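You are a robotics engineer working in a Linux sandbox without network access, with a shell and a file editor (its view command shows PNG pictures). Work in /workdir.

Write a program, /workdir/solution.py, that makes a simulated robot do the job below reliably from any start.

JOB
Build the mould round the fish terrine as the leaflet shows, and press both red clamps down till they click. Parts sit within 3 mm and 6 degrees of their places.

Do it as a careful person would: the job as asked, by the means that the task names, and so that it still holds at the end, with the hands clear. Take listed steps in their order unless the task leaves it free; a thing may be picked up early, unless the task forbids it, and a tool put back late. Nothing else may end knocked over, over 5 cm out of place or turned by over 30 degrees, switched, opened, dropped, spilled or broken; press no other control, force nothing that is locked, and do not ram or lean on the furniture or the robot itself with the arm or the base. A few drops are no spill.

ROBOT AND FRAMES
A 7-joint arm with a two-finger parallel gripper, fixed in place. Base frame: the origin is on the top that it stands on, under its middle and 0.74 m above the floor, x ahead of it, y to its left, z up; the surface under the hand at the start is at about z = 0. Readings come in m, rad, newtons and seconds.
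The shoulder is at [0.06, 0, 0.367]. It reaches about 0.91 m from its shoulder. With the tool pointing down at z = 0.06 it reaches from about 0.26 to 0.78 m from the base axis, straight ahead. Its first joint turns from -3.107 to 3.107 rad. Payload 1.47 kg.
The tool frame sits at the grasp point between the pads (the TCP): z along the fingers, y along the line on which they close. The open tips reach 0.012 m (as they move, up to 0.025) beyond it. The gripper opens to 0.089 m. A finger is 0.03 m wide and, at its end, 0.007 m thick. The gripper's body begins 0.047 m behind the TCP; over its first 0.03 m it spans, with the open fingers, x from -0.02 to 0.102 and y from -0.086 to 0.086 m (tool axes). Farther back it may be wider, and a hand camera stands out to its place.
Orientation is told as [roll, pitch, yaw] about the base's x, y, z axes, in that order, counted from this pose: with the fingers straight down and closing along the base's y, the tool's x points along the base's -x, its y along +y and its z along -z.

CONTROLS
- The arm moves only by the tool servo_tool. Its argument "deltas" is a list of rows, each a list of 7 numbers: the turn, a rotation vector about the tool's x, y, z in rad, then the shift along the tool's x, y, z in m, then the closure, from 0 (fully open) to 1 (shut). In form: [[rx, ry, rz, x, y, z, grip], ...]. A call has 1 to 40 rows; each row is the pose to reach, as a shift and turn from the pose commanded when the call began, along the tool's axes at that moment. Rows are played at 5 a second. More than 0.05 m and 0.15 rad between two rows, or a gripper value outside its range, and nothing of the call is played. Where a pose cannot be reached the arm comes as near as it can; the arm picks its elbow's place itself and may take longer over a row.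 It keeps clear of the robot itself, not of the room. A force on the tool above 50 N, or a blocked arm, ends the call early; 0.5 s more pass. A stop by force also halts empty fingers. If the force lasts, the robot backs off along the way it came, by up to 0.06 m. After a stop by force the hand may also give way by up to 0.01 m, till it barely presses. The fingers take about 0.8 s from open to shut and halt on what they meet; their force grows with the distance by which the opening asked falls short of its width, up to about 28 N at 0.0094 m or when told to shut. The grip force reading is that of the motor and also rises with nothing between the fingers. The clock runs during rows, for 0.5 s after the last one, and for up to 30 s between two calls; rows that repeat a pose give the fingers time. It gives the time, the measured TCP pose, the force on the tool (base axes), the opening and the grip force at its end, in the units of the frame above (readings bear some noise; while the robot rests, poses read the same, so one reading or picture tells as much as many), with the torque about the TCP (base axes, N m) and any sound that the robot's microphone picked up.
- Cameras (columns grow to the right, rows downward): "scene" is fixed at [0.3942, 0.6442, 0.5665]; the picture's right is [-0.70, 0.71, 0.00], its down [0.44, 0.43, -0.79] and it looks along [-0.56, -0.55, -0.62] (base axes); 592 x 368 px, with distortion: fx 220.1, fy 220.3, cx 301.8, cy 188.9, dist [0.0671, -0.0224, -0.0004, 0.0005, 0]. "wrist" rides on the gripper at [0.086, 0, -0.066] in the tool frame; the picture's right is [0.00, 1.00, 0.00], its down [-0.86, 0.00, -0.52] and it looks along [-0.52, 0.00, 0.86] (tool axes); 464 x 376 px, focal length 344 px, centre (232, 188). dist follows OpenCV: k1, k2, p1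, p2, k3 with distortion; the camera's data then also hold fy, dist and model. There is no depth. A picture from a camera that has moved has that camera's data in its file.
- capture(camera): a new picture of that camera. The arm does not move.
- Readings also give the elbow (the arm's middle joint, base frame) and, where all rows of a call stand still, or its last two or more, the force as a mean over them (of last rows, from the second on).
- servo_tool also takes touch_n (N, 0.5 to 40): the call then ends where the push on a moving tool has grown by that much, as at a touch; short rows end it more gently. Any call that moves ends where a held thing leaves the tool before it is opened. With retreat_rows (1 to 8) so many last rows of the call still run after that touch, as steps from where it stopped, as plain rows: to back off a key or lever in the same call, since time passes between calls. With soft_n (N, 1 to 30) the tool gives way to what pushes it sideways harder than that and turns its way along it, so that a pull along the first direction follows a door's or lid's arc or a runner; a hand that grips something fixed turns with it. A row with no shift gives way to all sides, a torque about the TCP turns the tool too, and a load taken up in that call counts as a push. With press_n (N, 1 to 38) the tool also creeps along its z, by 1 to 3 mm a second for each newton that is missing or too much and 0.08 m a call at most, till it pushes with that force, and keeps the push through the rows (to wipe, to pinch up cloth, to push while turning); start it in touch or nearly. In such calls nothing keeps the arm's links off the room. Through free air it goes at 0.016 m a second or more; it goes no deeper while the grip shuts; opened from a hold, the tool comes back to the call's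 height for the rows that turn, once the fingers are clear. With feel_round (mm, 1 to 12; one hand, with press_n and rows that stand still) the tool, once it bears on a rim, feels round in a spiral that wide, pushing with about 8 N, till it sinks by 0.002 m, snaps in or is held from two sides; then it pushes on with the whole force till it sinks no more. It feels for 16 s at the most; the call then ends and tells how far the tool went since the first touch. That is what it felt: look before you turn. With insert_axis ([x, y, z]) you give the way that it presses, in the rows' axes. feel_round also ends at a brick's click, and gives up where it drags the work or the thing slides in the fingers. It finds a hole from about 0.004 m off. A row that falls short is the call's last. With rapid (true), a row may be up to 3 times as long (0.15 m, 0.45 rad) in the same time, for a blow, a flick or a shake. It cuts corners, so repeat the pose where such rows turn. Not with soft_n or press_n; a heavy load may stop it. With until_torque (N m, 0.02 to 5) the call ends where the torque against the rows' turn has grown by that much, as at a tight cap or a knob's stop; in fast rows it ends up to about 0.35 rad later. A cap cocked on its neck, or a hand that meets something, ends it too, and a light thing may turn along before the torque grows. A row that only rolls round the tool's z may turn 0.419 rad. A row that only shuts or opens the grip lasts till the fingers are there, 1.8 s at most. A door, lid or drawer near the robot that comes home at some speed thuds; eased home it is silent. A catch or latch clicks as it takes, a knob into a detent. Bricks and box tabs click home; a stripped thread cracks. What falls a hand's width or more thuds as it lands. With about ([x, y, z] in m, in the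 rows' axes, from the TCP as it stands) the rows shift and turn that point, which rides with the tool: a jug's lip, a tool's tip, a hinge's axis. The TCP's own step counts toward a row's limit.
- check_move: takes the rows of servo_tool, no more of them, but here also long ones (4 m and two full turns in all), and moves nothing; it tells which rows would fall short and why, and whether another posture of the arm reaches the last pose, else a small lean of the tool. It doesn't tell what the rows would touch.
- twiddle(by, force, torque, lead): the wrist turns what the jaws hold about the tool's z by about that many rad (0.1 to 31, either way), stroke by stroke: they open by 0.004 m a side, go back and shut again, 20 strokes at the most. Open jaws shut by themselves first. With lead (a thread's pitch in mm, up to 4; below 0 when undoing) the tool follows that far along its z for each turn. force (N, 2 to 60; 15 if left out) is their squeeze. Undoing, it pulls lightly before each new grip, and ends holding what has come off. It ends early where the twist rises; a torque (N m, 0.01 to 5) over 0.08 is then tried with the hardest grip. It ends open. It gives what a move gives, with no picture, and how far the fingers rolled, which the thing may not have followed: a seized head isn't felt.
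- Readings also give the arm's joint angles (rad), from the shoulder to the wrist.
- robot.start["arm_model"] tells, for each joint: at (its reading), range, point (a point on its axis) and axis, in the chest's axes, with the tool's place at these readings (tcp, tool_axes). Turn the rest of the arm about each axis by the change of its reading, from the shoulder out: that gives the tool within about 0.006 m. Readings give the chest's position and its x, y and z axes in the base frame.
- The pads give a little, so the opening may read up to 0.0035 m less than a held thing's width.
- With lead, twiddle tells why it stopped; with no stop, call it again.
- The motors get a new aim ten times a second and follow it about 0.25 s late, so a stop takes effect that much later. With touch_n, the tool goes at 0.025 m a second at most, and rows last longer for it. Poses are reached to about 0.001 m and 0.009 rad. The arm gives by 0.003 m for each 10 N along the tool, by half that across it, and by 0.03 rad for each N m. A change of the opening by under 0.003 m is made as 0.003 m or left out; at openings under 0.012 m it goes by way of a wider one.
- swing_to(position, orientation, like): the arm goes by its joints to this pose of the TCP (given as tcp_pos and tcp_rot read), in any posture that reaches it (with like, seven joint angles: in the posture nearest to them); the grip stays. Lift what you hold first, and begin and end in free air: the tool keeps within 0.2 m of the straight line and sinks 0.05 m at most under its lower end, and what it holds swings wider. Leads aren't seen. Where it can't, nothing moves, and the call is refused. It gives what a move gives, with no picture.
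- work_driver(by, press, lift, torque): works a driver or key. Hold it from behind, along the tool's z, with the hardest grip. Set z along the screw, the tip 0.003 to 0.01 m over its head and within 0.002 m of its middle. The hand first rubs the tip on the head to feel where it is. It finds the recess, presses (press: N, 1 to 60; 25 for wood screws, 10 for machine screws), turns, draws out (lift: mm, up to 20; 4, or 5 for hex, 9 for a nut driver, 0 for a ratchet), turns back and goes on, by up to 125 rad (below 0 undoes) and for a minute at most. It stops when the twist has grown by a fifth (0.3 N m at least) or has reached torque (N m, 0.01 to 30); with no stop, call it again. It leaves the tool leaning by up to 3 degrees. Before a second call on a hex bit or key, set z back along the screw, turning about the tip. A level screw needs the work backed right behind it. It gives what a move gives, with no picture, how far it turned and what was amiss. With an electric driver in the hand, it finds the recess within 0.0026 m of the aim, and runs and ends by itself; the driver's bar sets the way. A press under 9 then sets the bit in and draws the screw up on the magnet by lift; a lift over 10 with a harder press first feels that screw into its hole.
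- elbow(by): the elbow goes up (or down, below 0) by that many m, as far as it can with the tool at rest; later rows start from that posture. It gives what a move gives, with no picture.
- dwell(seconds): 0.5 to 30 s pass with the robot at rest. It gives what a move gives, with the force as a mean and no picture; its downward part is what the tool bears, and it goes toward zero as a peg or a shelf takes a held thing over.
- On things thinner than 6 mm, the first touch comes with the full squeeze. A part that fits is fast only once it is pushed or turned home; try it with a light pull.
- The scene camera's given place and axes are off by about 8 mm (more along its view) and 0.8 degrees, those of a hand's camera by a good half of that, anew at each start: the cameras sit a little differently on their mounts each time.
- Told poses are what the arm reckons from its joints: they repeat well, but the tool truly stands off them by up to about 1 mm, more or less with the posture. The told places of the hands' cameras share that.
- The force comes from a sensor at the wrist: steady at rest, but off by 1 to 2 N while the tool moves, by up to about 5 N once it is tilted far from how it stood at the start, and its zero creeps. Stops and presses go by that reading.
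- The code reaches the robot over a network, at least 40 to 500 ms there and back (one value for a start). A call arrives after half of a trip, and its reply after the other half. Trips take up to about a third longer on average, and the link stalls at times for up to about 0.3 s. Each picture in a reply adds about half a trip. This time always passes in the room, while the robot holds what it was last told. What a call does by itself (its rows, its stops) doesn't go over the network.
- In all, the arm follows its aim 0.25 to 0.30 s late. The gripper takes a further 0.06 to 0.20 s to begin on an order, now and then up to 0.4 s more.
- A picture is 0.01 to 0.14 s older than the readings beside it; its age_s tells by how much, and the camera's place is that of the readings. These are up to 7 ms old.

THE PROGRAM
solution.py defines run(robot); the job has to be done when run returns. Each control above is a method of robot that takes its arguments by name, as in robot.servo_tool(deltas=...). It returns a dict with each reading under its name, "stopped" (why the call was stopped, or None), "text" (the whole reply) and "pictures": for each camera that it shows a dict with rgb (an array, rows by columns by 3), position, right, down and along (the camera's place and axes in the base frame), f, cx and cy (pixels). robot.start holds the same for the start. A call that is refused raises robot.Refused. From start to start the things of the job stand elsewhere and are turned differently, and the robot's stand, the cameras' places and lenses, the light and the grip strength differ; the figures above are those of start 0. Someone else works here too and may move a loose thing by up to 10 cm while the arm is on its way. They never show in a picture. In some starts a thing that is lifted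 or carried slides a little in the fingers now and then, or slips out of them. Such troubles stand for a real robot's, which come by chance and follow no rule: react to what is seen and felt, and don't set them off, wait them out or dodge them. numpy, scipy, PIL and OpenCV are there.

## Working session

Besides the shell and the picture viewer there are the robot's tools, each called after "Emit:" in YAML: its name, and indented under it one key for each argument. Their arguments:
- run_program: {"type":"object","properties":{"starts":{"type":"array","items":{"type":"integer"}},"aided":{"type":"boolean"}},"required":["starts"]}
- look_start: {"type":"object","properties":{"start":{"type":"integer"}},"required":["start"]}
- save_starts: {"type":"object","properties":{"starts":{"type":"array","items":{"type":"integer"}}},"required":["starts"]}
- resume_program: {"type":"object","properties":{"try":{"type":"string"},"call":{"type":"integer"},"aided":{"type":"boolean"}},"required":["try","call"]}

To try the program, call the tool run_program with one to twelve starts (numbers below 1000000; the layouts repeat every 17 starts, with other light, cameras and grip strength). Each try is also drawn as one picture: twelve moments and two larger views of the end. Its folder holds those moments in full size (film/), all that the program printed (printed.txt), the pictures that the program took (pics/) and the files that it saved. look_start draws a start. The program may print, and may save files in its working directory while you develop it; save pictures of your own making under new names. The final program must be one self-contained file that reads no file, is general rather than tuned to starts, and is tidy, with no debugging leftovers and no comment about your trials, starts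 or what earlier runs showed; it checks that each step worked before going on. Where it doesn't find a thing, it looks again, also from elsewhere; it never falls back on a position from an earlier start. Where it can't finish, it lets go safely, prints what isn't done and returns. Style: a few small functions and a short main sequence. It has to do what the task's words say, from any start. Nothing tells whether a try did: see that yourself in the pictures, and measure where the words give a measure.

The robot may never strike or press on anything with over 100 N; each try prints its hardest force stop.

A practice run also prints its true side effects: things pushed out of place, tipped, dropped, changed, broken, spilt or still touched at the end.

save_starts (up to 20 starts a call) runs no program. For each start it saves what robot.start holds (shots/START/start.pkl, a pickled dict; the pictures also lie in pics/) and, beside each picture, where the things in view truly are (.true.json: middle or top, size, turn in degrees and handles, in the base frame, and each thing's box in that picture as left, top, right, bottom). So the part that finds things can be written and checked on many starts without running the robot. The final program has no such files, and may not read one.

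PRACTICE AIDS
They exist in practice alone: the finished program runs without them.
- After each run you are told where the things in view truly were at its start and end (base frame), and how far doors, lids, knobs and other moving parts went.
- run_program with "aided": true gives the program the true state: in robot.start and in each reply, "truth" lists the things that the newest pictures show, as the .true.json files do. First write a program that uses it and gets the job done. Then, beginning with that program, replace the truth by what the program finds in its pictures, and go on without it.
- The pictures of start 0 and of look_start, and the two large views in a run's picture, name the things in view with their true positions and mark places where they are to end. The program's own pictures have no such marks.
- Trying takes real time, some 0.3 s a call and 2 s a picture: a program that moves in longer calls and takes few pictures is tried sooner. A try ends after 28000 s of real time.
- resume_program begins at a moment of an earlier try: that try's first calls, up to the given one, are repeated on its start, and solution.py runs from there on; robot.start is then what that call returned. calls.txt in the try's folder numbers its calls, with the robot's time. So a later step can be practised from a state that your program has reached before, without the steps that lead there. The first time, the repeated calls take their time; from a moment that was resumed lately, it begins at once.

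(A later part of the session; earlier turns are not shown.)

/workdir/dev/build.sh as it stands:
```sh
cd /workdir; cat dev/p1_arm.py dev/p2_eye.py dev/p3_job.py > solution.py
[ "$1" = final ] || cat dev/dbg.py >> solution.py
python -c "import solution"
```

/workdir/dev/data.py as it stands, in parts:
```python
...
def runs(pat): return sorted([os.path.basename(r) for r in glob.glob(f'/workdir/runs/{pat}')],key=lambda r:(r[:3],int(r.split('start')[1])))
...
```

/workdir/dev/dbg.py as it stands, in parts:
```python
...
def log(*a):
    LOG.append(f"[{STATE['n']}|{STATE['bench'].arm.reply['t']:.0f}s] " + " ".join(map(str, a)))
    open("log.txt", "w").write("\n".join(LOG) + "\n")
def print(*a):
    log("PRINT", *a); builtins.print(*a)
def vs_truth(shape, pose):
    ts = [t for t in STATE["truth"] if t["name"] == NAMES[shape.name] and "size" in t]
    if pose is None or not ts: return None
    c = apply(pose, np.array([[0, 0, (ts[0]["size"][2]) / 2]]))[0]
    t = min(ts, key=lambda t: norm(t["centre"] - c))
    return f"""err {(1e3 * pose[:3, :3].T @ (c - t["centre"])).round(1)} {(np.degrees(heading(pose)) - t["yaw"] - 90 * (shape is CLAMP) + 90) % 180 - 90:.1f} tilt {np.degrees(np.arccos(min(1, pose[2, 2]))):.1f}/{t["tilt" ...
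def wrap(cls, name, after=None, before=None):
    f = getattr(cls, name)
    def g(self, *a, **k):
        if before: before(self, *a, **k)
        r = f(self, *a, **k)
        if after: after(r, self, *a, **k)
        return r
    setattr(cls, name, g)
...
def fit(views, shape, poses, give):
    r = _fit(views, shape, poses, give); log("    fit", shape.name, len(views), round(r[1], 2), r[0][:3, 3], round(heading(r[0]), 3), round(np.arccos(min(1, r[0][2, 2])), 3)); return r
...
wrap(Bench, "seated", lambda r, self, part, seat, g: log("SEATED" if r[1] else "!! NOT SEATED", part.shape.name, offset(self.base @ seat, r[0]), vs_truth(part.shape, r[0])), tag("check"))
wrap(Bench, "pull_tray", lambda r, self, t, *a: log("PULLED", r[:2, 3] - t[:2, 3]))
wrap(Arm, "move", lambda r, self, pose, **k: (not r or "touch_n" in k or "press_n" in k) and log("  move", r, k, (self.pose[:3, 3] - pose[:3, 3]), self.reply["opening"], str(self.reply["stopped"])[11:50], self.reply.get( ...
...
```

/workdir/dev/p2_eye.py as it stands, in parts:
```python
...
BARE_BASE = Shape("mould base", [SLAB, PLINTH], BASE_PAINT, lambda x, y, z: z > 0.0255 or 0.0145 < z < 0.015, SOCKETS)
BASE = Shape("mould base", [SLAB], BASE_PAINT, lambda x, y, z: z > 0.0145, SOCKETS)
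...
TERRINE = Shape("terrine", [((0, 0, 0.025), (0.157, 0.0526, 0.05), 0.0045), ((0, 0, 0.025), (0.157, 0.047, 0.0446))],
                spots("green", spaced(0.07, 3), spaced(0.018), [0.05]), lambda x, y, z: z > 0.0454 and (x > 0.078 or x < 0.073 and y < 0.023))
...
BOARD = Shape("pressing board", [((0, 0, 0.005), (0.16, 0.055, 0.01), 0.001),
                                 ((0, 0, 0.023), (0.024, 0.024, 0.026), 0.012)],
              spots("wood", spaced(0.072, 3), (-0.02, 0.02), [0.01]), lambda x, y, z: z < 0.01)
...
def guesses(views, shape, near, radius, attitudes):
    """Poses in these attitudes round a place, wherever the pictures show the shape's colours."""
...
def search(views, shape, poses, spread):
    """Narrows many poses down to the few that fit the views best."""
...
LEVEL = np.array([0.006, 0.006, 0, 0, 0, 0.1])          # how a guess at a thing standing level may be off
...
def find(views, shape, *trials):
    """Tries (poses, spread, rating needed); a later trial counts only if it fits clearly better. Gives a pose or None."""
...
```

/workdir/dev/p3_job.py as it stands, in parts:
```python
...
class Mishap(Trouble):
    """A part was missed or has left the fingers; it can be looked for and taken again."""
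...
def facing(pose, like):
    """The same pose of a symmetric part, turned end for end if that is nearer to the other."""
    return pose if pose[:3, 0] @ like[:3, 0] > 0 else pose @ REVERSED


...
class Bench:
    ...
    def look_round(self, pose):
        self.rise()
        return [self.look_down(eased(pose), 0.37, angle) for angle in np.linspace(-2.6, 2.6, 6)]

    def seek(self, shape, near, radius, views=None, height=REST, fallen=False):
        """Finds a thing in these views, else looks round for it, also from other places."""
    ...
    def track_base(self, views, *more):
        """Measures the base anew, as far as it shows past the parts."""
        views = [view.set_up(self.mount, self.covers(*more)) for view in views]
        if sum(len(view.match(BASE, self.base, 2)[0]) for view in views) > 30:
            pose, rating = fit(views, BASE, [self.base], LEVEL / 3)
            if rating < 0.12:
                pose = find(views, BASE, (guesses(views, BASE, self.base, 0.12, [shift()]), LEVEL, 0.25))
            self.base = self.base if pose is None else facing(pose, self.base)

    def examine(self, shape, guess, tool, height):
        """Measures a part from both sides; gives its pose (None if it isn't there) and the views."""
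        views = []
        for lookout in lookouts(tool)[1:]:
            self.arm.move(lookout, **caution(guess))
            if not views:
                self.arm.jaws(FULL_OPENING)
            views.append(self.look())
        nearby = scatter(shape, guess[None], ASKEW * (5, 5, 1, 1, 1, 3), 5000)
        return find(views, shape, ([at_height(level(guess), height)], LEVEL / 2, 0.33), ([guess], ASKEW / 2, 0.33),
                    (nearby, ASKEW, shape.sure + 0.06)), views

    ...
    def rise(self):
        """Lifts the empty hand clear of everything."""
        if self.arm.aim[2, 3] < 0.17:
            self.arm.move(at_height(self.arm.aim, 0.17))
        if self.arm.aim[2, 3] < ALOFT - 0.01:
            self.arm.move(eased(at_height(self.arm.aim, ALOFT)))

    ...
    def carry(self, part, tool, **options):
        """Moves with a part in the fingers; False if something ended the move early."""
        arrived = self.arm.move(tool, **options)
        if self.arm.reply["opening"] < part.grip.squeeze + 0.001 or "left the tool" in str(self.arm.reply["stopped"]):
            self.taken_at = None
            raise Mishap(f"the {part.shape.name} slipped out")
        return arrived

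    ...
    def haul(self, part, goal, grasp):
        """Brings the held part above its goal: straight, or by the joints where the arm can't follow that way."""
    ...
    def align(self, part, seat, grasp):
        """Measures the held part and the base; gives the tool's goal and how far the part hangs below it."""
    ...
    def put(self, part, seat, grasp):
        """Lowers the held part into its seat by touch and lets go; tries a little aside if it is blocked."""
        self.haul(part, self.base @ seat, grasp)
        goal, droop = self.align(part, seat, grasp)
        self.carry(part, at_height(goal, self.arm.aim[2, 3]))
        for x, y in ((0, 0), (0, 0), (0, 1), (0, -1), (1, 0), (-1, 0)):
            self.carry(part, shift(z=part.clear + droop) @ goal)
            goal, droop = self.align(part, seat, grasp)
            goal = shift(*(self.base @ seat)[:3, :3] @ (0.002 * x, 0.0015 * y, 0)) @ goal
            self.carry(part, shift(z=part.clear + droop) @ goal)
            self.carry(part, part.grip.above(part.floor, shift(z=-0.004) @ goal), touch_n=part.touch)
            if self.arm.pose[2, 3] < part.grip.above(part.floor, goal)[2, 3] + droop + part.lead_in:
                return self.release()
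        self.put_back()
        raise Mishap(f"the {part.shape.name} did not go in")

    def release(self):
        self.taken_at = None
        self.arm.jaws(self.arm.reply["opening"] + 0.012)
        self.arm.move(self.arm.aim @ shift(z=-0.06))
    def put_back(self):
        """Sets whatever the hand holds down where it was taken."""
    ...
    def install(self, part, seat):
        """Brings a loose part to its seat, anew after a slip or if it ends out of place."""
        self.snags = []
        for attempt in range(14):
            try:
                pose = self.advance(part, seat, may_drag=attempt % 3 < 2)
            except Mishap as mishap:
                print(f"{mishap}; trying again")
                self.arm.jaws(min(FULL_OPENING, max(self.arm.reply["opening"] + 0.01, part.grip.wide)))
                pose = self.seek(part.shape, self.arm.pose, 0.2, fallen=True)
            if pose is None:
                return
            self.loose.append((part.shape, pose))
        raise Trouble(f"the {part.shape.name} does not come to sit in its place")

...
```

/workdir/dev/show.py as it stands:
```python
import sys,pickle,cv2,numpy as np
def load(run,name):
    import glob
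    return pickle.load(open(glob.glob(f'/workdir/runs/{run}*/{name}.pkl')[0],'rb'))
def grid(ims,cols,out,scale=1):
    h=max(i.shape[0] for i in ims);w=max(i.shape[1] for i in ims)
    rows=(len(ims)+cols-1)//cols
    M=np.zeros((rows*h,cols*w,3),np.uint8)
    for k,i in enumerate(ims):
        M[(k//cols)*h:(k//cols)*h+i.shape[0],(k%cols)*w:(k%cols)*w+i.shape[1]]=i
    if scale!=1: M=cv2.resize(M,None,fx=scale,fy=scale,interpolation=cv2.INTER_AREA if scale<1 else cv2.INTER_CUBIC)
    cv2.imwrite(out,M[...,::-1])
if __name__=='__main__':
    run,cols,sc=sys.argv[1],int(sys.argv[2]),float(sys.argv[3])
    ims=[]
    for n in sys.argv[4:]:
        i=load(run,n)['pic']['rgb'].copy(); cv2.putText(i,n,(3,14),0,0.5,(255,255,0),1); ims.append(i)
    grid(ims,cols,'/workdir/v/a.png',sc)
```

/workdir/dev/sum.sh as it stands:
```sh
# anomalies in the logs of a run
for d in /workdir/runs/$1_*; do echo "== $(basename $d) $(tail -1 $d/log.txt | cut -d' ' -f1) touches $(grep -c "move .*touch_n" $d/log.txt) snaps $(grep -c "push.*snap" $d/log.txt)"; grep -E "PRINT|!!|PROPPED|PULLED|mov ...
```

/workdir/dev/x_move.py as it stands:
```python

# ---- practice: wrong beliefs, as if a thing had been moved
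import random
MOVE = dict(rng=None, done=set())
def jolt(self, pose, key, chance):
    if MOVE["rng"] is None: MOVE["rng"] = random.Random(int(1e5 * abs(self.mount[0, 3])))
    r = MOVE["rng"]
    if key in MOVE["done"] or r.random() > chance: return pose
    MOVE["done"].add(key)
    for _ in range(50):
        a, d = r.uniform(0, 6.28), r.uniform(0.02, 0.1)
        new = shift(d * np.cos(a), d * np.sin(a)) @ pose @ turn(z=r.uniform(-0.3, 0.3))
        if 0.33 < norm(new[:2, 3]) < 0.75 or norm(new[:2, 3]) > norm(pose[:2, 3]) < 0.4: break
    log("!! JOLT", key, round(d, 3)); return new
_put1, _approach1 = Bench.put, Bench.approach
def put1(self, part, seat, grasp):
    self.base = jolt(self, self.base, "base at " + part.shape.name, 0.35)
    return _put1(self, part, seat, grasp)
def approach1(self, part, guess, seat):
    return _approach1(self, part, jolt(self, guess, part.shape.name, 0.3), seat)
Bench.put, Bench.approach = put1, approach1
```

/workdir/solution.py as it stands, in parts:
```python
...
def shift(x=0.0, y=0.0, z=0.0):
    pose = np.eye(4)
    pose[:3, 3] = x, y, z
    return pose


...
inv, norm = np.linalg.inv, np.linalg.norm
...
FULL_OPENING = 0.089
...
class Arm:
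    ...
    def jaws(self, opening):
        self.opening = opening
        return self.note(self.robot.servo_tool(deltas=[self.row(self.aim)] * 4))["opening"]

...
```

```bash
cd /workdir; sh dev/sum.sh 037 140 | grep -v -E "move False"
```

```text
== 037_start1 [126|872s] touches 23 snaps 2
[26|118s] !! JOLT base at terrine 0.045
[30|140s] !! NOT SEATED terrine [-0.0347 -0.0274  0.0043 -0.1119 -0.0108 -0.2915] err [1.  0.2 0.1] 0.1 tilt 6.4/6
[30|140s] !! JOLT terrine 0.071
[45|234s] !! NOT SEATED terrine [ 0.0009 -0.0016 -0.      0.      0.     -0.003 ] err [-0.   0.3  0. ] -0.4 tilt 0.0/0
[55|322s] !! JOLT base at long plate 0.028
[73|467s] !! JOLT end plate 0.058
[91|603s] PRINT the fingers missed the pressing board; trying again
[104|687s] !! JOLT clamp 0.083
== 037_start10 [211|1310s] touches 27 snaps 0
[26|122s] !! JOLT base at terrine 0.022
[27|129s] PRINT the terrine slipped out; trying again
[40|205s] !! NOT SEATED terrine [ 0.0193 -0.0115  0.003  -0.0681 -0.0034 -0.1664] err [-0.4  0.2  1. ] 0.1 tilt 3.9/4
[47|256s] !! JOLT long plate 0.061
[58|344s] PRINT the long plate slipped out; trying again
[67|420s] !! JOLT base at long plate 0.055
[85|562s] !! JOLT end plate 0.06
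[90|614s] !! JOLT base at end plate 0.08
[94|635s] !! NOT SEATED end plate [ 0.0229 -0.0036 -0.0032  0.021   0.2044 -0.0368] err [-0.4 -0.3  0.1] 0.3 tilt 11.8/12
[97|663s] PRINT the fingers missed the end plate; trying again
[106|715s] PRINT the fingers missed the end plate; trying again
[115|767s] PRINT the fingers missed the end plate; trying again
[124|819s] PRINT the fingers missed the end plate; trying again
[133|870s] PRINT the fingers missed the end plate; trying again
[142|924s] PRINT the fingers missed the end plate; trying again
[151|976s] PRINT the fingers missed the end plate; trying again
[160|1030s] PRINT the fingers missed the end plate; trying again
[169|1082s] PRINT the fingers missed the end plate; trying again
[178|1134s] PRINT the fingers missed the end plate; trying again
[187|1185s] PRINT the fingers missed the end plate; trying again
[196|1236s] PRINT the fingers missed the end plate; trying again
[205|1288s] PRINT the fingers missed the end plate; trying again
[211|1310s] PRINT Stopped: the end plate does not come to sit in its place. Not done: install end plate, install pressing board, install cla
== 037_start12 [310|1747s] touches 71 snaps 0
[47|276s] !! JOLT base at end plate 0.077
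[51|305s] !! NOT SEATED end plate [-0.0087 -0.038  -0.0126 -0.0002  0.0061 -1.5663] err [ 0.1 -0.6 -0.6] 0.2 tilt 0.3/0
[58|340s]   !! swing failed [ 0.0965 -0.2978  0.37  ]
[88|485s] PRINT the fingers met something at the end plate; trying again
[100|526s] !! JOLT end plate 0.057
[118|658s] PRINT the end plate did not go in; trying again
[134|767s] PRINT the end plate did not go in; trying again
[150|876s] PRINT the end plate did not go in; trying again
[166|986s] PRINT the end plate did not go in; trying again
[182|1094s] PRINT the end plate did not go in; trying again
[223|1284s] PRINT the fingers met something at the end plate; trying again
[232|1342s] PRINT the fingers met something at the end plate; trying again
[281|1603s] PRINT the fingers met something at the end plate; trying again
[292|1675s] PRINT the fingers met something at the end plate; trying again
[310|1747s] PRINT Stopped: the end plate is not to be seen. Not done: install end plate, install end plate, install pressing board, install 
== 037_start16 [113|614s] touches 13 snaps 0
[26|129s] !! JOLT base at terrine 0.084
[30|154s] !! NOT SEATED terrine [-0.0276  0.1227 -0.0149  0.2377  0.0681  0.1283] err [-1.7  0.   0.2] 0.1 tilt 14.2/75
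[30|154s] !! JOLT terrine 0.047
[47|252s] PRINT the fingers missed the terrine; trying again
[56|309s] PRINT the terrine slipped out; trying again
[65|367s] PRINT the terrine slipped out; trying again
[86|476s] PRINT the fingers missed the terrine; trying again
[95|537s] PRINT the terrine slipped out; trying again
[113|614s]   !! swing failed [0.2649 0.2974 0.3   ]
[113|614s]   !! swing failed [0.2667 0.2974 0.3   ]
[113|614s]   !! swing failed [0.2614 0.2983 0.3   ]
[113|614s]   !! swing failed [0.2685 0.2976 0.3   ]
[113|614s]   !! swing failed [0.2631 0.2977 0.3   ]
[113|614s]   !! swing failed [0.2614 0.2983 0.3   ]
[113|614s]   !! swing failed [0.2649 0.2974 0.3   ]
[113|614s]   !! swing failed [0.2667 0.2974 0.3   ]
[113|614s]   !! swing failed [0.2614 0.2983 0.3   ]
[113|614s]   !! swing failed [0.2685 0.2976 0.3   ]
[113|614s]   !! swing failed [0.2631 0.2977 0.3   ]
[113|614s]   !! swing failed [0.2614 0.2983 0.3   ]
[113|614s]   !! swing failed [0.2649 0.2974 0.3   ]
[113|614s]   !! swing failed [0.2667 0.2974 0.3   ]
[113|614s]   !! swing failed [0.2614 0.2983 0.3   ]
[113|614s]   !! swing failed [0.2685 0.2976 0.3   ]
[113|614s]   !! swing failed [0.2631 0.2977 0.3   ]
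[113|614s]   !! swing failed [0.2614 0.2983 0.3   ]
[113|614s]   !! swing failed [0.2649 0.2974 0.3   ]
[113|614s]   !! swing failed [0.2667 0.2974 0.3   ]
[113|614s]   !! swing failed [0.2614 0.2983 0.3   ]
[113|614s]   !! swing failed [0.2685 0.2976 0.3   ]
[113|614s]   !! swing failed [0.2631 0.2977 0.3   ]
[113|614s]   !! swing failed [0.2614 0.2983 0.3   ]
[113|614s]   !! swing failed [0.2649 0.2974 0.3   ]
[113|614s]   !! swing failed [0.2667 0.2974 0.3   ]
[113|614s]   !! swing failed [0.2614 0.2983 0.3   ]
[113|614s]   !! swing failed [0.2685 0.2976 0.3   ]
[113|614s]   !! swing failed [0.2631 0.2977 0.3   ]
[113|614s]   !! swing failed [0.2614 0.2983 0.3   ]
[113|614s] PRINT Stopped: the terrine is out of reach. Not done: install terrine, install long plate, install long plate, install end plate,
== 037_start7 [310|1897s] touches 115 snaps 0
[30|134s] !! JOLT long plate 0.06
[59|352s] !! JOLT end plate 0.091
[74|444s] !! JOLT pressing board 0.024
[79|500s] !! JOLT base at pressing board 0.075
[83|522s] !! NOT SEATED pressing board [-0.0321 -0.0962 -0.0253 -0.1475  0.1663  0.132 ] err [-3.3  2.3 43.1] -2.0 tilt 12.7/18
[111|688s] PRINT the pressing board did not go in; trying again
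[127|781s] PRINT the pressing board did not go in; trying again
[143|874s] PRINT the pressing board did not go in; trying again
[159|967s] PRINT the pressing board did not go in; trying again
[175|1062s] PRINT the pressing board did not go in; trying again
[191|1157s] PRINT the pressing board did not go in; trying again
[207|1252s] PRINT the pressing board did not go in; trying again
[223|1348s] PRINT the pressing board did not go in; trying again
[239|1449s] PRINT the pressing board did not go in; trying again
[248|1506s] PRINT the fingers missed the pressing board; trying again
[269|1652s] PRINT the pressing board did not go in; trying again
[288|1781s] PRINT the pressing board did not go in; trying again
[304|1876s] PRINT the pressing board did not go in; trying again
[310|1897s] PRINT Stopped: the pressing board does not come to sit in its place. Not done: install pressing board, install clamp, install cl
== 037_start8 [123|810s] touches 28 snaps 0
[26|119s] !! JOLT base at terrine 0.044
[30|140s] !! NOT SEATED terrine [-0.0027  0.0004 -0.0023  0.0653 -0.1361 -0.0458] err [ 0.8 -1.5 -1.6] -0.6 tilt 8.6/12
[30|140s] !! JOLT terrine 0.033
[39|208s] !! NOT SEATED terrine [-0.0006  0.0026  0.0006  0.1163 -0.1734 -0.0184] err [0.1 0.2 1. ] -0.3 tilt 12.0/12
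[46|258s] !! NOT SEATED terrine [-0.0005 -0.0034  0.0005 -0.1473 -0.1805  0.0212] err [ 0.6 -0.3  0.7] 0.2 tilt 13.3/12
[53|308s] !! NOT SEATED terrine [-0.0029  0.0029 -0.0005  0.1176 -0.1698 -0.0195] err [-0.3 -0.4  0.1] -0.5 tilt 11.8/12
[60|358s] !! NOT SEATED terrine [ 0.0002  0.0028  0.0008  0.1204 -0.1724 -0.0241] err [ 0.2 -0.3  1.3] -0.7 tilt 12.0/12
[67|408s] !! NOT SEATED terrine [-0.0014  0.0023  0.      0.1041 -0.1711 -0.024 ] err [-0.  -0.4  0.6] -0.7 tilt 11.5/12
[74|459s] !! NOT SEATED terrine [ 0.0001  0.0026  0.0004  0.1098 -0.1724 -0.0249] err [ 0.1 -0.4  1. ] -0.7 tilt 11.7/12
[81|510s] !! NOT SEATED terrine [-0.0013  0.0026  0.      0.114  -0.1712 -0.0181] err [-0.  -0.2  0.6] -0.4 tilt 11.8/12
[88|560s] !! NOT SEATED terrine [-0.0035  0.0029 -0.0002  0.1103 -0.1726 -0.0254] err [ 0.5 -0.3  0.2] -0.8 tilt 11.7/12
[95|610s] !! NOT SEATED terrine [-0.0008  0.0026  0.      0.1127 -0.1716 -0.0196] err [-0.1  0.4  0.5] -0.4 tilt 11.8/12
[102|660s] !! NOT SEATED terrine [-0.0022  0.0024 -0.0003  0.1087 -0.1706 -0.0213] err [-0.1  0.   0.2] -0.6 tilt 11.6/12
[109|710s] !! NOT SEATED terrine [-0.0011 -0.0031  0.0002 -0.1411 -0.1799  0.0191] err [ 0.1 -0.2  0.5] 0.0 tilt 13.1/12
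[116|760s] !! NOT SEATED terrine [-0.0013 -0.0032  0.0002 -0.1438 -0.1786  0.0135] err [-0.1 -0.3  0.6] -0.2 tilt 13.1/12
[123|810s] !! NOT SEATED terrine [ 0.0049  0.0038 -0.004   0.0759 -0.0752  0.0181] err [ 9.6  1.  -4. ] 2.1 tilt 6.1/12
[123|810s] PRINT Stopped: the terrine does not come to sit in its place. Not done: install terrine, install long plate, install long plate, 
```

```bash
cd /workdir; python - <<'E'
import glob,re,collections,numpy as np
R=collections.defaultdict(list)
for f in glob.glob('runs/03[1236]_*/log.txt'):
    L=open(f).read().split('\n'); kind=None; k=0
    for i,l in enumerate(L):
        m=re.search(r'approach (terrine|long|end|pressing|clamp)',l)
        if m: kind=m[1]; k=0
        if re.search(r'\]   base ',l) and kind:
            m=re.search(r'fit mould base (\d) ([\d.]+)',L[i-1]); k+=1
            R[kind,('hover' if k==1 else 'low') if 'in hand' in L[i-1]+L[i-2] else 'check'].append((float(m[2]) if m else -1,f[5:16],l[:6]))
for k,v in sorted(R.items()):
    v.sort(); print(k,len(v),np.percentile([x[0] for x in v],[0,5,25,50,90]).round(2),v[:3])
for f in sorted(glob.glob('runs/037_*/log.txt')):
    L=open(f).read().split('\n')
    for i,l in enumerate(L):
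        if 'JOLT base' in l: print(f[5:16],l, [re.search(r'base (\d [\d.]+)',x)[1] for x in L[i:i+14] if 'fit mould base' in x])
E
python - <<'E'
import sys; sys.path.insert(0,'/workdir/dev')
from data import *
for r in runs('03[1236]*')+runs('02[345]*'):
    fs=sorted(glob.glob(f'/workdir/runs/{r}/*.pkl'),key=lambda f:int(os.path.basename(f).split('_')[0])); C=[]
    for f in fs[::7]:
        d=pickle.load(open(f,'rb'))
        C+=[tuple(t['centre'][:2])+(t['yaw'],) for t in d['truth'] if t['name']=='mould base']
    if len(set(C))>1: print(r,set(C))
E
```

```text
('clamp', 'check') 55 [0.6  0.65 0.69 0.71 0.78] [(0.6, '036_start32', '[72|51'), (0.62, '036_start19', '[108|6'), (0.64, '033_start19', '[93|65')]
('clamp', 'hover') 55 [-1.   -1.    0.73  0.75  0.81] [(-1, '036_start22', '[93|64'), (-1, '036_start30', '[75|55'), (-1, '036_start32', '[69|49')]
('clamp', 'low') 68 [-1.   -1.    0.48  0.58  0.74] [(-1, '032_start39', '[202|1'), (-1, '032_start39', '[209|1'), (-1, '032_start42', '[146|1')]
('end', 'check') 52 [0.62 0.67 0.72 0.74 0.78] [(0.62, '032_start42', '[76|56'), (0.65, '033_start25', '[58|44'), (0.66, '036_start25', '[58|40')]
('end', 'hover') 52 [-1.   -0.13  0.7   0.73  0.8 ] [(-1, '032_start39', '[171|1'), (-1, '032_start40', '[108|7'), (-1, '033_start17', '[64|51')]
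('end', 'low') 52 [-1.   -0.18  0.63  0.71  0.77] [(-1, '032_start39', '[172|1'), (-1, '032_start40', '[109|7'), (-1, '033_start17', '[65|51')]
('long', 'check') 58 [0.67 0.69 0.75 0.78 0.82] [(0.67, '036_start32', '[37|22'), (0.68, '031_start39', '[53|33'), (0.69, '032_start36', '[59|35')]
('long', 'hover') 61 [0.56 0.64 0.71 0.74 0.8 ] [(0.56, '032_start36', '[88|55'), (0.62, '036_start32', '[41|25'), (0.64, '033_start21', '[90|68')]
('long', 'low') 80 [0.52 0.59 0.69 0.72 0.76] [(0.52, '032_start36', '[89|56'), (0.56, '036_start32', '[35|20'), (0.57, '036_start28', '[42|24')]
('pressing', 'check') 26 [0.72 0.74 0.75 0.76 0.78] [(0.72, '033_start24', '[65|49'), (0.74, '031_start41', '[79|56'), (0.74, '033_start22', '[80|63')]
('pressing', 'hover') 26 [0.58 0.61 0.67 0.7  0.76] [(0.58, '033_start21', '[111|8'), (0.61, '036_start29', '[62|46'), (0.62, '036_start27', '[62|44')]
('pressing', 'low') 26 [0.49 0.53 0.63 0.71 0.76] [(0.49, '036_start29', '[63|46'), (0.52, '036_start27', '[63|45'), (0.55, '036_start19', '[92|55')]
('terrine', 'check') 35 [0.66 0.67 0.74 0.81 0.84] [(0.66, '036_start31', '[30|16'), (0.67, '032_start39', '[36|21'), (0.67, '036_start22', '[36|20')]
('terrine', 'hover') 35 [-1. -1. -1. -1. -1.] [(-1, '031_start36', '[39|17'), (-1, '031_start37', '[33|20'), (-1, '031_start38', '[33|19')]
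('terrine', 'low') 35 [-1.  -1.  -1.  -1.   0.6] [(-1, '031_start36', '[40|18'), (-1, '031_start37', '[34|21'), (-1, '031_start39', '[34|19')]
037_start1/ [26|118s] !! JOLT base at terrine 0.045 ['2 0.0', '2 0.78']
037_start1/ [55|322s] !! JOLT base at long plate 0.028 ['1 0.03', '1 0.72', '1 0.72', '2 0.84']
037_start10 [26|122s] !! JOLT base at terrine 0.022 []
037_start10 [67|420s] !! JOLT base at long plate 0.055 ['1 0.02', '1 0.79', '1 0.78', '2 0.86']
037_start10 [90|614s] !! JOLT base at end plate 0.08 ['1 0.0', '1 0.11', '1 0.0', '1 0.11']
037_start12 [47|276s] !! JOLT base at end plate 0.077 ['1 0.02', '1 0.29', '1 0.0', '1 0.34']
037_start16 [26|129s] !! JOLT base at terrine 0.084 ['2 0.02', '2 0.82']
037_start7/ [79|500s] !! JOLT base at pressing board 0.075 ['1 0.01', '1 0.11', '1 0.0', '1 0.06']
037_start8/ [26|119s] !! JOLT base at terrine 0.044 ['1 0.01', '1 0.31', '2 0.15']
```

```bash
cd /workdir; cp dev/p3_job.py dev/p3_036.py; cp dev/p2_eye.py dev/p2_036.py; cat > dev/edit.py <<'E'
def edit(p,pairs):
    s=open(p).read()
    for a,b in pairs:
        assert s.count(a)==1,(s.count(a),a); s=s.replace(a,b)
    open(p,'w').write(s)
E
PYTHONPATH=dev python - <<'E'
from edit import edit
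edit('dev/p3_job.py',[
('''            pose, rating = fit(views, BASE, [self.base], LEVEL / 3)
            if rating < 0.12:
                pose = find(views, BASE, (guesses(views, BASE, self.base, 0.12, [shift()]), LEVEL, 0.25))
            self.base = self.base if pose is None else facing(pose, self.base)
''','''            pose, rating = fit(views, BASE, [self.base], LEVEL / 3)
            if rating < 0.3:
                raise Mishap("the base is not where it was")
            self.base = pose

    def locate_base(self):
        """Looks round at the base; if it has been moved, finds it by what lies uppermost on it."""
        views = self.look_round(self.base)
        try:
            self.track_base(views)
        except Mishap:
            built, self.built = self.built, []
            shape, seat = [(BARE_BASE, shift()), *(thing for thing in built if thing[0] in (TERRINE, BOARD))][-1]
            self.base = facing(self.seek(shape, self.base, 0.15, views, seat[2, 3]) @ inv(seat), self.base)
            self.built = built
'''),
('''        self.haul(part, self.base @ seat, grasp)
        goal, droop = self.align(part, seat, grasp)
''','''        self.haul(part, self.base @ seat, grasp)
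        if part.shape is TERRINE:                       # from straight above, it hides the base
            sides = [self.arm.aim @ shift(y=y) for y in (-0.07, 0.07)]
            self.carry(part, min(sides, key=lambda tool: abs(norm(tool[:2, 3]) - 0.45)))
        goal, droop = self.align(part, seat, grasp)
'''),
('''        self.put_back()
        raise Mishap(f"the {part.shape.name} did not go in")
''','''        raise Mishap(f"the {part.shape.name} did not go in")
'''),
('''                self.arm.jaws(min(FULL_OPENING, max(self.arm.reply["opening"] + 0.01, part.grip.wide)))
                pose = self.seek(part.shape, self.arm.pose, 0.2, fallen=True)
''','''                self.put_back()
                self.arm.jaws(min(FULL_OPENING, max(self.arm.reply["opening"] + 0.01, part.grip.wide)))
                near = self.arm.pose
                self.locate_base()
                pose = self.seek(part.shape, near, 0.2, fallen=True)
'''),
('''        self.rise()
        self.arm.jaws(0)
        bar = at_height''','''        self.locate_base()
        self.arm.jaws(0)
        bar = at_height'''),
])
edit('dev/dbg.py',[('''wrap(Bench, "pull_tray"''','''wrap(Bench, "locate_base", lambda r, self: log("located base", vs_truth(BASE, self.base)))
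wrap(Bench, "pull_tray"''')])
E
sh dev/build.sh; sed -i 's/"base at " + part.shape.name, 0.35/"base at " + part.shape.name, 0.6/; s/part.shape.name, 0.3), seat/part.shape.name, 0.0), seat/' dev/x_move.py; cat dev/x_move.py >> solution.py; python -c "import solution"
```

```text
(no output)
```

Emit:
run_program:
  starts: [7,8,10,12,16]
  aided: true

```text
start 7: the program ran to its end; ended at 1046 s after 537 calls; force stops 0; side effects: none; picture: runs/038_start7/film.png
truly, at the start (base frame, m): mould base middle [0.307, -0.319, 0.016], turned -82.0 degrees; long side plate middle [0.564, -0.294, 0.037], turned 176.0 degrees; end plate middle [0.627, -0.226, 0.037], turned 176.0 degrees; long side plate middle [0.559, -0.365, 0.037], turned 176.0 degrees; end plate middle [0.512, -0.217, 0.037], turned 176.0 degrees; fish terrine middle [0.05, -0.225, 0.029], turned 180.0 degrees; pressing board middle [0.05, -0.301, 0.022], turned 180.0 degrees; bridge clamp middle [0.05, -0.363, 0.051], turned -90.0 degrees; bridge clamp middle [0.05, -0.415, 0.051], turned -90.0 degrees; plate drainer middle [0.564, -0.294, 0.01], turned 176.0 degrees
truly, at the end (base frame, m): mould base middle [0.307, -0.319, 0.016], turned -82.0 degrees; long side plate middle [0.337, -0.314, 0.049], turned 98.0 degrees; end plate middle [0.318, -0.402, 0.049], turned -172.0 degrees; long side plate middle [0.276, -0.323, 0.049], turned 98.0 degrees; end plate middle [0.295, -0.236, 0.049], turned -172.0 degrees; pressing board middle [0.306, -0.32, 0.094], turned -82.0 degrees; bridge clamp middle [0.3, -0.269, 0.063], turned -82.0 degrees; bridge clamp middle [0.314, -0.368, 0.063], turned -82.0 degrees; terrine mould leaflet middle [0.296, -0.574, 0.133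], turned 179.0 degrees; plate drainer middle [0.564, -0.293, 0.01], turned 176.0 degrees; terrine tray middle [0.05, -0.312, 0.009], turned -180.0 degrees
the base is not where it was; trying again
the base is not where it was; trying again
the base is not where it was; trying again
the base is not where it was; trying again

start 8: the program ran to its end; ended at 968 s after 493 calls; force stops 0; side effects: none; picture: runs/038_start8/film.png
truly, at the start (base frame, m): mould base middle [0.491, 0.042, 0.016], turned -132.0 degrees; long side plate middle [0.657, 0.241, 0.037], turned -137.0 degrees; end plate middle [0.65, 0.333, 0.037], turned -137.0 degrees; long side plate middle [0.706, 0.188, 0.037], turned -137.0 degrees; end plate middle [0.565, 0.254, 0.037], turned -137.0 degrees; fish terrine middle [0.23, -0.088, 0.029], turned -135.0 degrees; pressing board middle [0.284, -0.142, 0.022], turned -135.0 degrees; bridge clamp middle [0.327, -0.186, 0.051], turned -45.0 degrees; bridge clamp middle [0.364, -0.222, 0.051], turned -45.0 degrees; terrine tray middle [0.292, -0.151, 0.009], turned -135.0 degrees; terrine mould leaflet middle [0.672, -0.133, 0.133], turned -136.0 degrees
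truly, at the end (base frame, m): mould base middle [0.491, 0.042, 0.016], turned -132.0 degrees; long side plate middle [0.515, 0.021, 0.049], turned -132.0 degrees; end plate middle [0.435, -0.021, 0.049], turned 138.0 degrees; long side plate middle [0.468, 0.063, 0.049], turned -132.0 degrees; end plate middle [0.547, 0.105, 0.049], turned 138.0 degrees; fish terrine middle [0.491, 0.042, 0.051], turned -132.0 degrees; pressing board middle [0.491, 0.042, 0.094], turned -131.0 degrees; bridge clamp middle [0.524, 0.079, 0.063], turned 48.0 degrees; bridge clamp middle [0.458, 0.004, 0.063], turned 48.0 degrees; terrine mould leaflet middle [0.672, -0.133, 0.133], turned -136.0 degrees; terrine tray middle [0.292, -0.151, 0.009], turned -135.0 degrees; plate drainer middle [0.657, 0.241, 0.01], turned -137.0 degrees
the base is not where it was; trying again
the base is not where it was; trying again
the base is not where it was; trying again

start 10: the program ran to its end; ended at 1359 s after 666 calls; force stops 0; side effects: none; picture: runs/038_start10/film.png
truly, at the start (base frame, m): mould base middle [0.447, 0.158, 0.016], turned -43.0 degrees; long side plate middle [0.696, 0.254, 0.037], turned -130.0 degrees; end plate middle [0.678, 0.345, 0.037], turned -130.0 degrees; long side plate middle [0.751, 0.207, 0.037], turned -130.0 degrees; end plate middle [0.603, 0.256, 0.037], turned -130.0 degrees; fish terrine middle [0.259, -0.057, 0.029], turned -133.0 degrees; pressing board middle [0.314, -0.109, 0.022], turned -133.0 degrees; bridge clamp middle [0.359, -0.151, 0.051], turned -43.0 degrees; bridge clamp middle [0.397, -0.187, 0.051], turned -43.0 degrees
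truly, at the end (base frame, m): mould base middle [0.447, 0.158, 0.016], turned -43.0 degrees; long side plate middle [0.469, 0.181, 0.049], turned -43.0 degrees; end plate middle [0.509, 0.101, 0.049], turned -133.0 degrees; long side plate middle [0.426, 0.136, 0.049], turned -43.0 degrees; end plate middle [0.387, 0.216, 0.049], turned -133.0 degrees; pressing board middle [0.448, 0.158, 0.094], turned -43.0 degrees; bridge clamp middle [0.484, 0.124, 0.063], turned -43.0 degrees; bridge clamp middle [0.411, 0.193, 0.063], turned -43.0 degrees; terrine mould leaflet middle [0.687, -0.109, 0.133], turned -135.0 degrees; plate drainer middle [0.695, 0.254, 0.01], turned -130.0 degrees; terrine tray middle [0.32, -0.114, 0.009], turned -133.0 degrees
the base is not where it was; trying again
the long plate slipped out; trying again
the base is not where it was; trying again
the base is not where it was; trying again
the end plate slipped out; trying again
the base is not where it was; trying again

start 12: the program ran to its end; ended at 1175 s after 623 calls; force stops 0; side effects: none; picture: runs/038_start12/film.png
truly, at the start (base frame, m): mould base middle [0.367, -0.309, 0.016], turned 95.0 degrees; long side plate middle [0.667, -0.292, 0.037], turned -174.0 degrees; end plate middle [0.718, -0.215, 0.037], turned -174.0 degrees; long side plate middle [0.674, -0.364, 0.037], turned -174.0 degrees; end plate middle [0.602, -0.226, 0.037], turned -174.0 degrees; fish terrine middle [0.15, -0.225, 0.029], turned 180.0 degrees; pressing board middle [0.15, -0.301, 0.022], turned 180.0 degrees; bridge clamp middle [0.15, -0.363, 0.051], turned -90.0 degrees; bridge clamp middle [0.15, -0.415, 0.051], turned -90.0 degrees; terrine tray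 middle [0.15, -0.313, 0.009], turned 180.0 degrees
truly, at the end (base frame, m): mould base middle [0.367, -0.309, 0.016], turned 95.0 degrees; long side plate middle [0.398, -0.306, 0.049], turned 95.0 degrees; long side plate middle [0.336, -0.312, 0.049], turned 95.0 degrees; end plate middle [0.373, -0.393, 0.049], turned -175.0 degrees; pressing board middle [0.366, -0.309, 0.094], turned -85.0 degrees; bridge clamp middle [0.371, -0.359, 0.063], turned -85.0 degrees; terrine mould leaflet middle [0.536, -0.583, 0.133], turned 179.0 degrees; terrine tray middle [0.15, -0.313, 0.009], turned -180.0 degrees; plate drainer middle [0.667, -0.292, 0.01], turned -174.0 degrees
the base is not where it was; trying again
the base is not where it was; trying again
the base is not where it was; trying again
the base is not where it was; trying again
the base is not where it was; trying again

start 16: the program ran to its end; ended at 1542 s after 743 calls; force stops 0; side effects: none; picture: runs/038_start16/film.png
truly, at the start (base frame, m): mould base middle [0.277, 0.414, 0.016], turned -17.0 degrees; long side plate middle [0.329, 0.671, 0.037], turned -97.0 degrees; end plate middle [0.265, 0.737, 0.037], turned -97.0 degrees; long side plate middle [0.401, 0.661, 0.037], turned -97.0 degrees; end plate middle [0.25, 0.622, 0.037], turned -97.0 degrees; fish terrine middle [0.225, 0.15, 0.029], turned -90.0 degrees; pressing board middle [0.301, 0.15, 0.022], turned -90.0 degrees; bridge clamp middle [0.363, 0.15, 0.051], turned 0.0 degrees; bridge clamp middle [0.415, 0.15, 0.051], turned 0.0 degrees; terrine tray middle [0.313, 0.15, 0.009], turned -90.0 degrees; terrine mould leaflet middle [0.574, 0.374, 0.133], turned -90.0 degrees
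truly, at the end (base frame, m): mould base middle [0.277, 0.414, 0.016], turned -17.0 degrees; long side plate middle [0.286, 0.444, 0.049], turned -17.0 degrees; end plate middle [0.358, 0.389, 0.049], turned -107.0 degrees; long side plate middle [0.268, 0.384, 0.049], turned -17.0 degrees; end plate middle [0.197, 0.438, 0.049], turned -107.0 degrees; fish terrine middle [0.277, 0.414, 0.051], turned -17.0 degrees; pressing board middle [0.277, 0.414, 0.094], turned 163.0 degrees; bridge clamp middle [0.326, 0.4, 0.064], turned -17.0 degrees; bridge clamp middle [0.229, 0.428, 0.063], turned -17.0 degrees; terrine mould leaflet middle [0.574, 0.374, 0.133], turned -90.0 degrees; plate drainer middle [0.329, 0.671, 0.01], turned -97.0 degrees; terrine tray middle [0.313, 0.15, 0.009], turned -90.0 degrees
the base is not where it was; trying again
the base is not where it was; trying again
the base is not where it was; trying again
the base is not where it was; trying again
Stopped: a clamp does not click. Not done: fasten clamp
```

```bash
cd /workdir; sh dev/sum.sh 038 140 | grep -v -E "move False"; grep -h located runs/038*/log.txt | cut -c1-90
```

```text
== 038_start10 [195|1356s] touches 30 snaps 2
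[30|168s] !! NOT SEATED terrine [ 0.0082 -0.0005  0.0012 -0.0093  0.007  -0.0188] err [-0.4 -0.5  1.2] -0.5 tilt 0.7/0
[33|202s] !! JOLT base at terrine 0.049
[37|225s] PRINT the base is not where it was; trying again
[66|434s] PRINT the long plate slipped out; trying again
[81|540s] !! JOLT base at long plate 0.048
[82|544s] PRINT the base is not where it was; trying again
[104|729s] !! JOLT base at end plate 0.054
[105|733s] PRINT the base is not where it was; trying again
[127|888s] PRINT the end plate slipped out; trying again
[149|1033s] !! JOLT base at pressing board 0.051
[150|1038s] PRINT the base is not where it was; trying again
== 038_start12 [178|1173s] touches 30 snaps 2
[30|151s] !! NOT SEATED terrine [-0.0013 -0.0014 -0.      0.      0.      0.0004] err [-0.6 -0.2  0. ] -0.4 tilt 0.0/0
[33|186s] !! JOLT base at terrine 0.047
[34|189s] PRINT the base is not where it was; trying again
[56|339s] !! JOLT base at long plate 0.096
[57|344s] PRINT the base is not where it was; trying again
[86|572s] !! JOLT base at end plate 0.04
[87|575s] PRINT the base is not where it was; trying again
[116|783s] !! JOLT base at pressing board 0.027
[117|788s] PRINT the base is not where it was; trying again
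[139|942s] !! JOLT base at clamp 0.083
[140|946s] PRINT the base is not where it was; trying again
== 038_start16 [204|1538s] touches 37 snaps 1
[26|146s] !! JOLT base at terrine 0.031
[30|172s] PRINT the base is not where it was; trying again
[52|330s] !! JOLT base at long plate 0.077
[53|334s] PRINT the base is not where it was; trying again
[82|596s] !! JOLT base at end plate 0.077
[83|598s] PRINT the base is not where it was; trying again
[119|892s] !! JOLT base at clamp 0.074
[120|898s] PRINT the base is not where it was; trying again
[204|1538s] PRINT Stopped: a clamp does not click. Not done: fasten clamp
== 038_start7 [155|1043s] touches 26 snaps 2
[33|191s] !! JOLT base at long plate 0.072
[34|196s] PRINT the base is not where it was; trying again
[63|430s] !! JOLT base at end plate 0.085
[64|433s] PRINT the base is not where it was; trying again
[93|640s] !! JOLT base at pressing board 0.083
[94|644s] PRINT the base is not where it was; trying again
[116|801s] !! JOLT base at clamp 0.095
[117|805s] PRINT the base is not where it was; trying again
== 038_start8 [140|966s] touches 25 snaps 2
[26|132s] !! JOLT base at terrine 0.075
[27|137s] PRINT the base is not where it was; trying again
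[63|419s] !! JOLT base at end plate 0.056
[64|424s] PRINT the base is not where it was; trying again
[100|705s] !! JOLT base at clamp 0.049
[101|711s] PRINT the base is not where it was; trying again
[43|249s] located base err [-0.5 -0.2  0. ] -0.5 tilt 0.0/0
[72|456s] located base err [-0.4 -0.1  0. ] -0.5 tilt 0.0/0
[88|583s] located base err [-1.1 -0.5  0. ] -0.5 tilt 0.0/0
[111|769s] located base err [-1.2 -0.   0. ] -0.2 tilt 0.0/0
[133|910s] located base err [-0.5 -0.1  0. ] -0.5 tilt 0.0/0
[156|1077s] located base err [-1.3  0.2 -0. ] -0.3 tilt 0.0/0
[189|1301s] located base err [-0.5 -0.  -0. ] -0.5 tilt 0.0/0
[195|1340s] located base err [-0.5 -0.1 -0. ] -0.5 tilt 0.0/0
[40|221s] located base err [-0.4  0.1  0. ] -0.4 tilt 0.0/0
[63|382s] located base err [-0.3  0.6 -0. ] -0.2 tilt 0.0/0
[93|609s] located base err [-0.1  0.2  0. ] -0.3 tilt 0.0/0
[123|826s] located base err [0.  2.3 0. ] 1.6 tilt 0.0/0
[146|982s] located base err [-1.   0.5  0. ] -1.3 tilt 0.0/0
[172|1129s] located base err [-0.5  0.3  0. ] -0.5 tilt 0.0/0
[178|1161s] located base err [-0.4  0.3  0. ] -0.5 tilt 0.0/0
[36|197s] located base err [-0.3  0.1 -0. ] 0.2 tilt 0.0/0
[59|375s] located base err [ 0.1 -0.2 -0. ] 0.4 tilt 0.0/0
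[89|637s] located base err [ 0.3 -0.3 -0. ] 0.9 tilt 0.0/0
[126|939s] located base err [-0.6 -0.2  0. ] 0.2 tilt 0.0/0
[152|1111s] located base err [-0.3  0.2  0. ] 0.2 tilt 0.0/0
[165|1210s] located base err [-0.4 -0.   0. ] 0.2 tilt 0.0/0
[171|1253s] located base err [-0.2  0.1  0. ] 0.2 tilt 0.0/0
[184|1355s] located base err [-0.4 -0.   0. ] 0.2 tilt 0.0/0
[197|1457s] located base err [-0.3  0.   0. ] 0.3 tilt 0.0/0
[40|233s] located base err [-0.9 -0.3 -0. ] 0.3 tilt 0.0/0
[70|468s] located base err [-0.8 -3.1 -0. ] 0.7 tilt 0.0/0
[100|682s] located base err [-0.9 -0.5 -0. ] -0.1 tilt 0.0/0
[123|842s] located base err [-1.9  1.   0. ] -0.7 tilt 0.0/0
[149|998s] located base err [-0.1  0.3  0. ] 0.2 tilt 0.0/0
[155|1031s] located base err [-0.1  0.4  0. ] 0.2 tilt 0.0/0
[33|176s] located base err [ 0.3 -0.1  0. ] 0.2 tilt 0.0/0
[70|461s] located base err [ 0.2 -0.1  0. ] 0.2 tilt 0.0/0
[107|750s] located base err [0.4 0.3 0. ] 0.4 tilt 0.0/0
[134|920s] located base err [ 0.4 -0.3  0. ] 0.2 tilt 0.0/0
[140|954s] located base err [ 0.4 -0.3  0. ] 0.3 tilt 0.0/0
```

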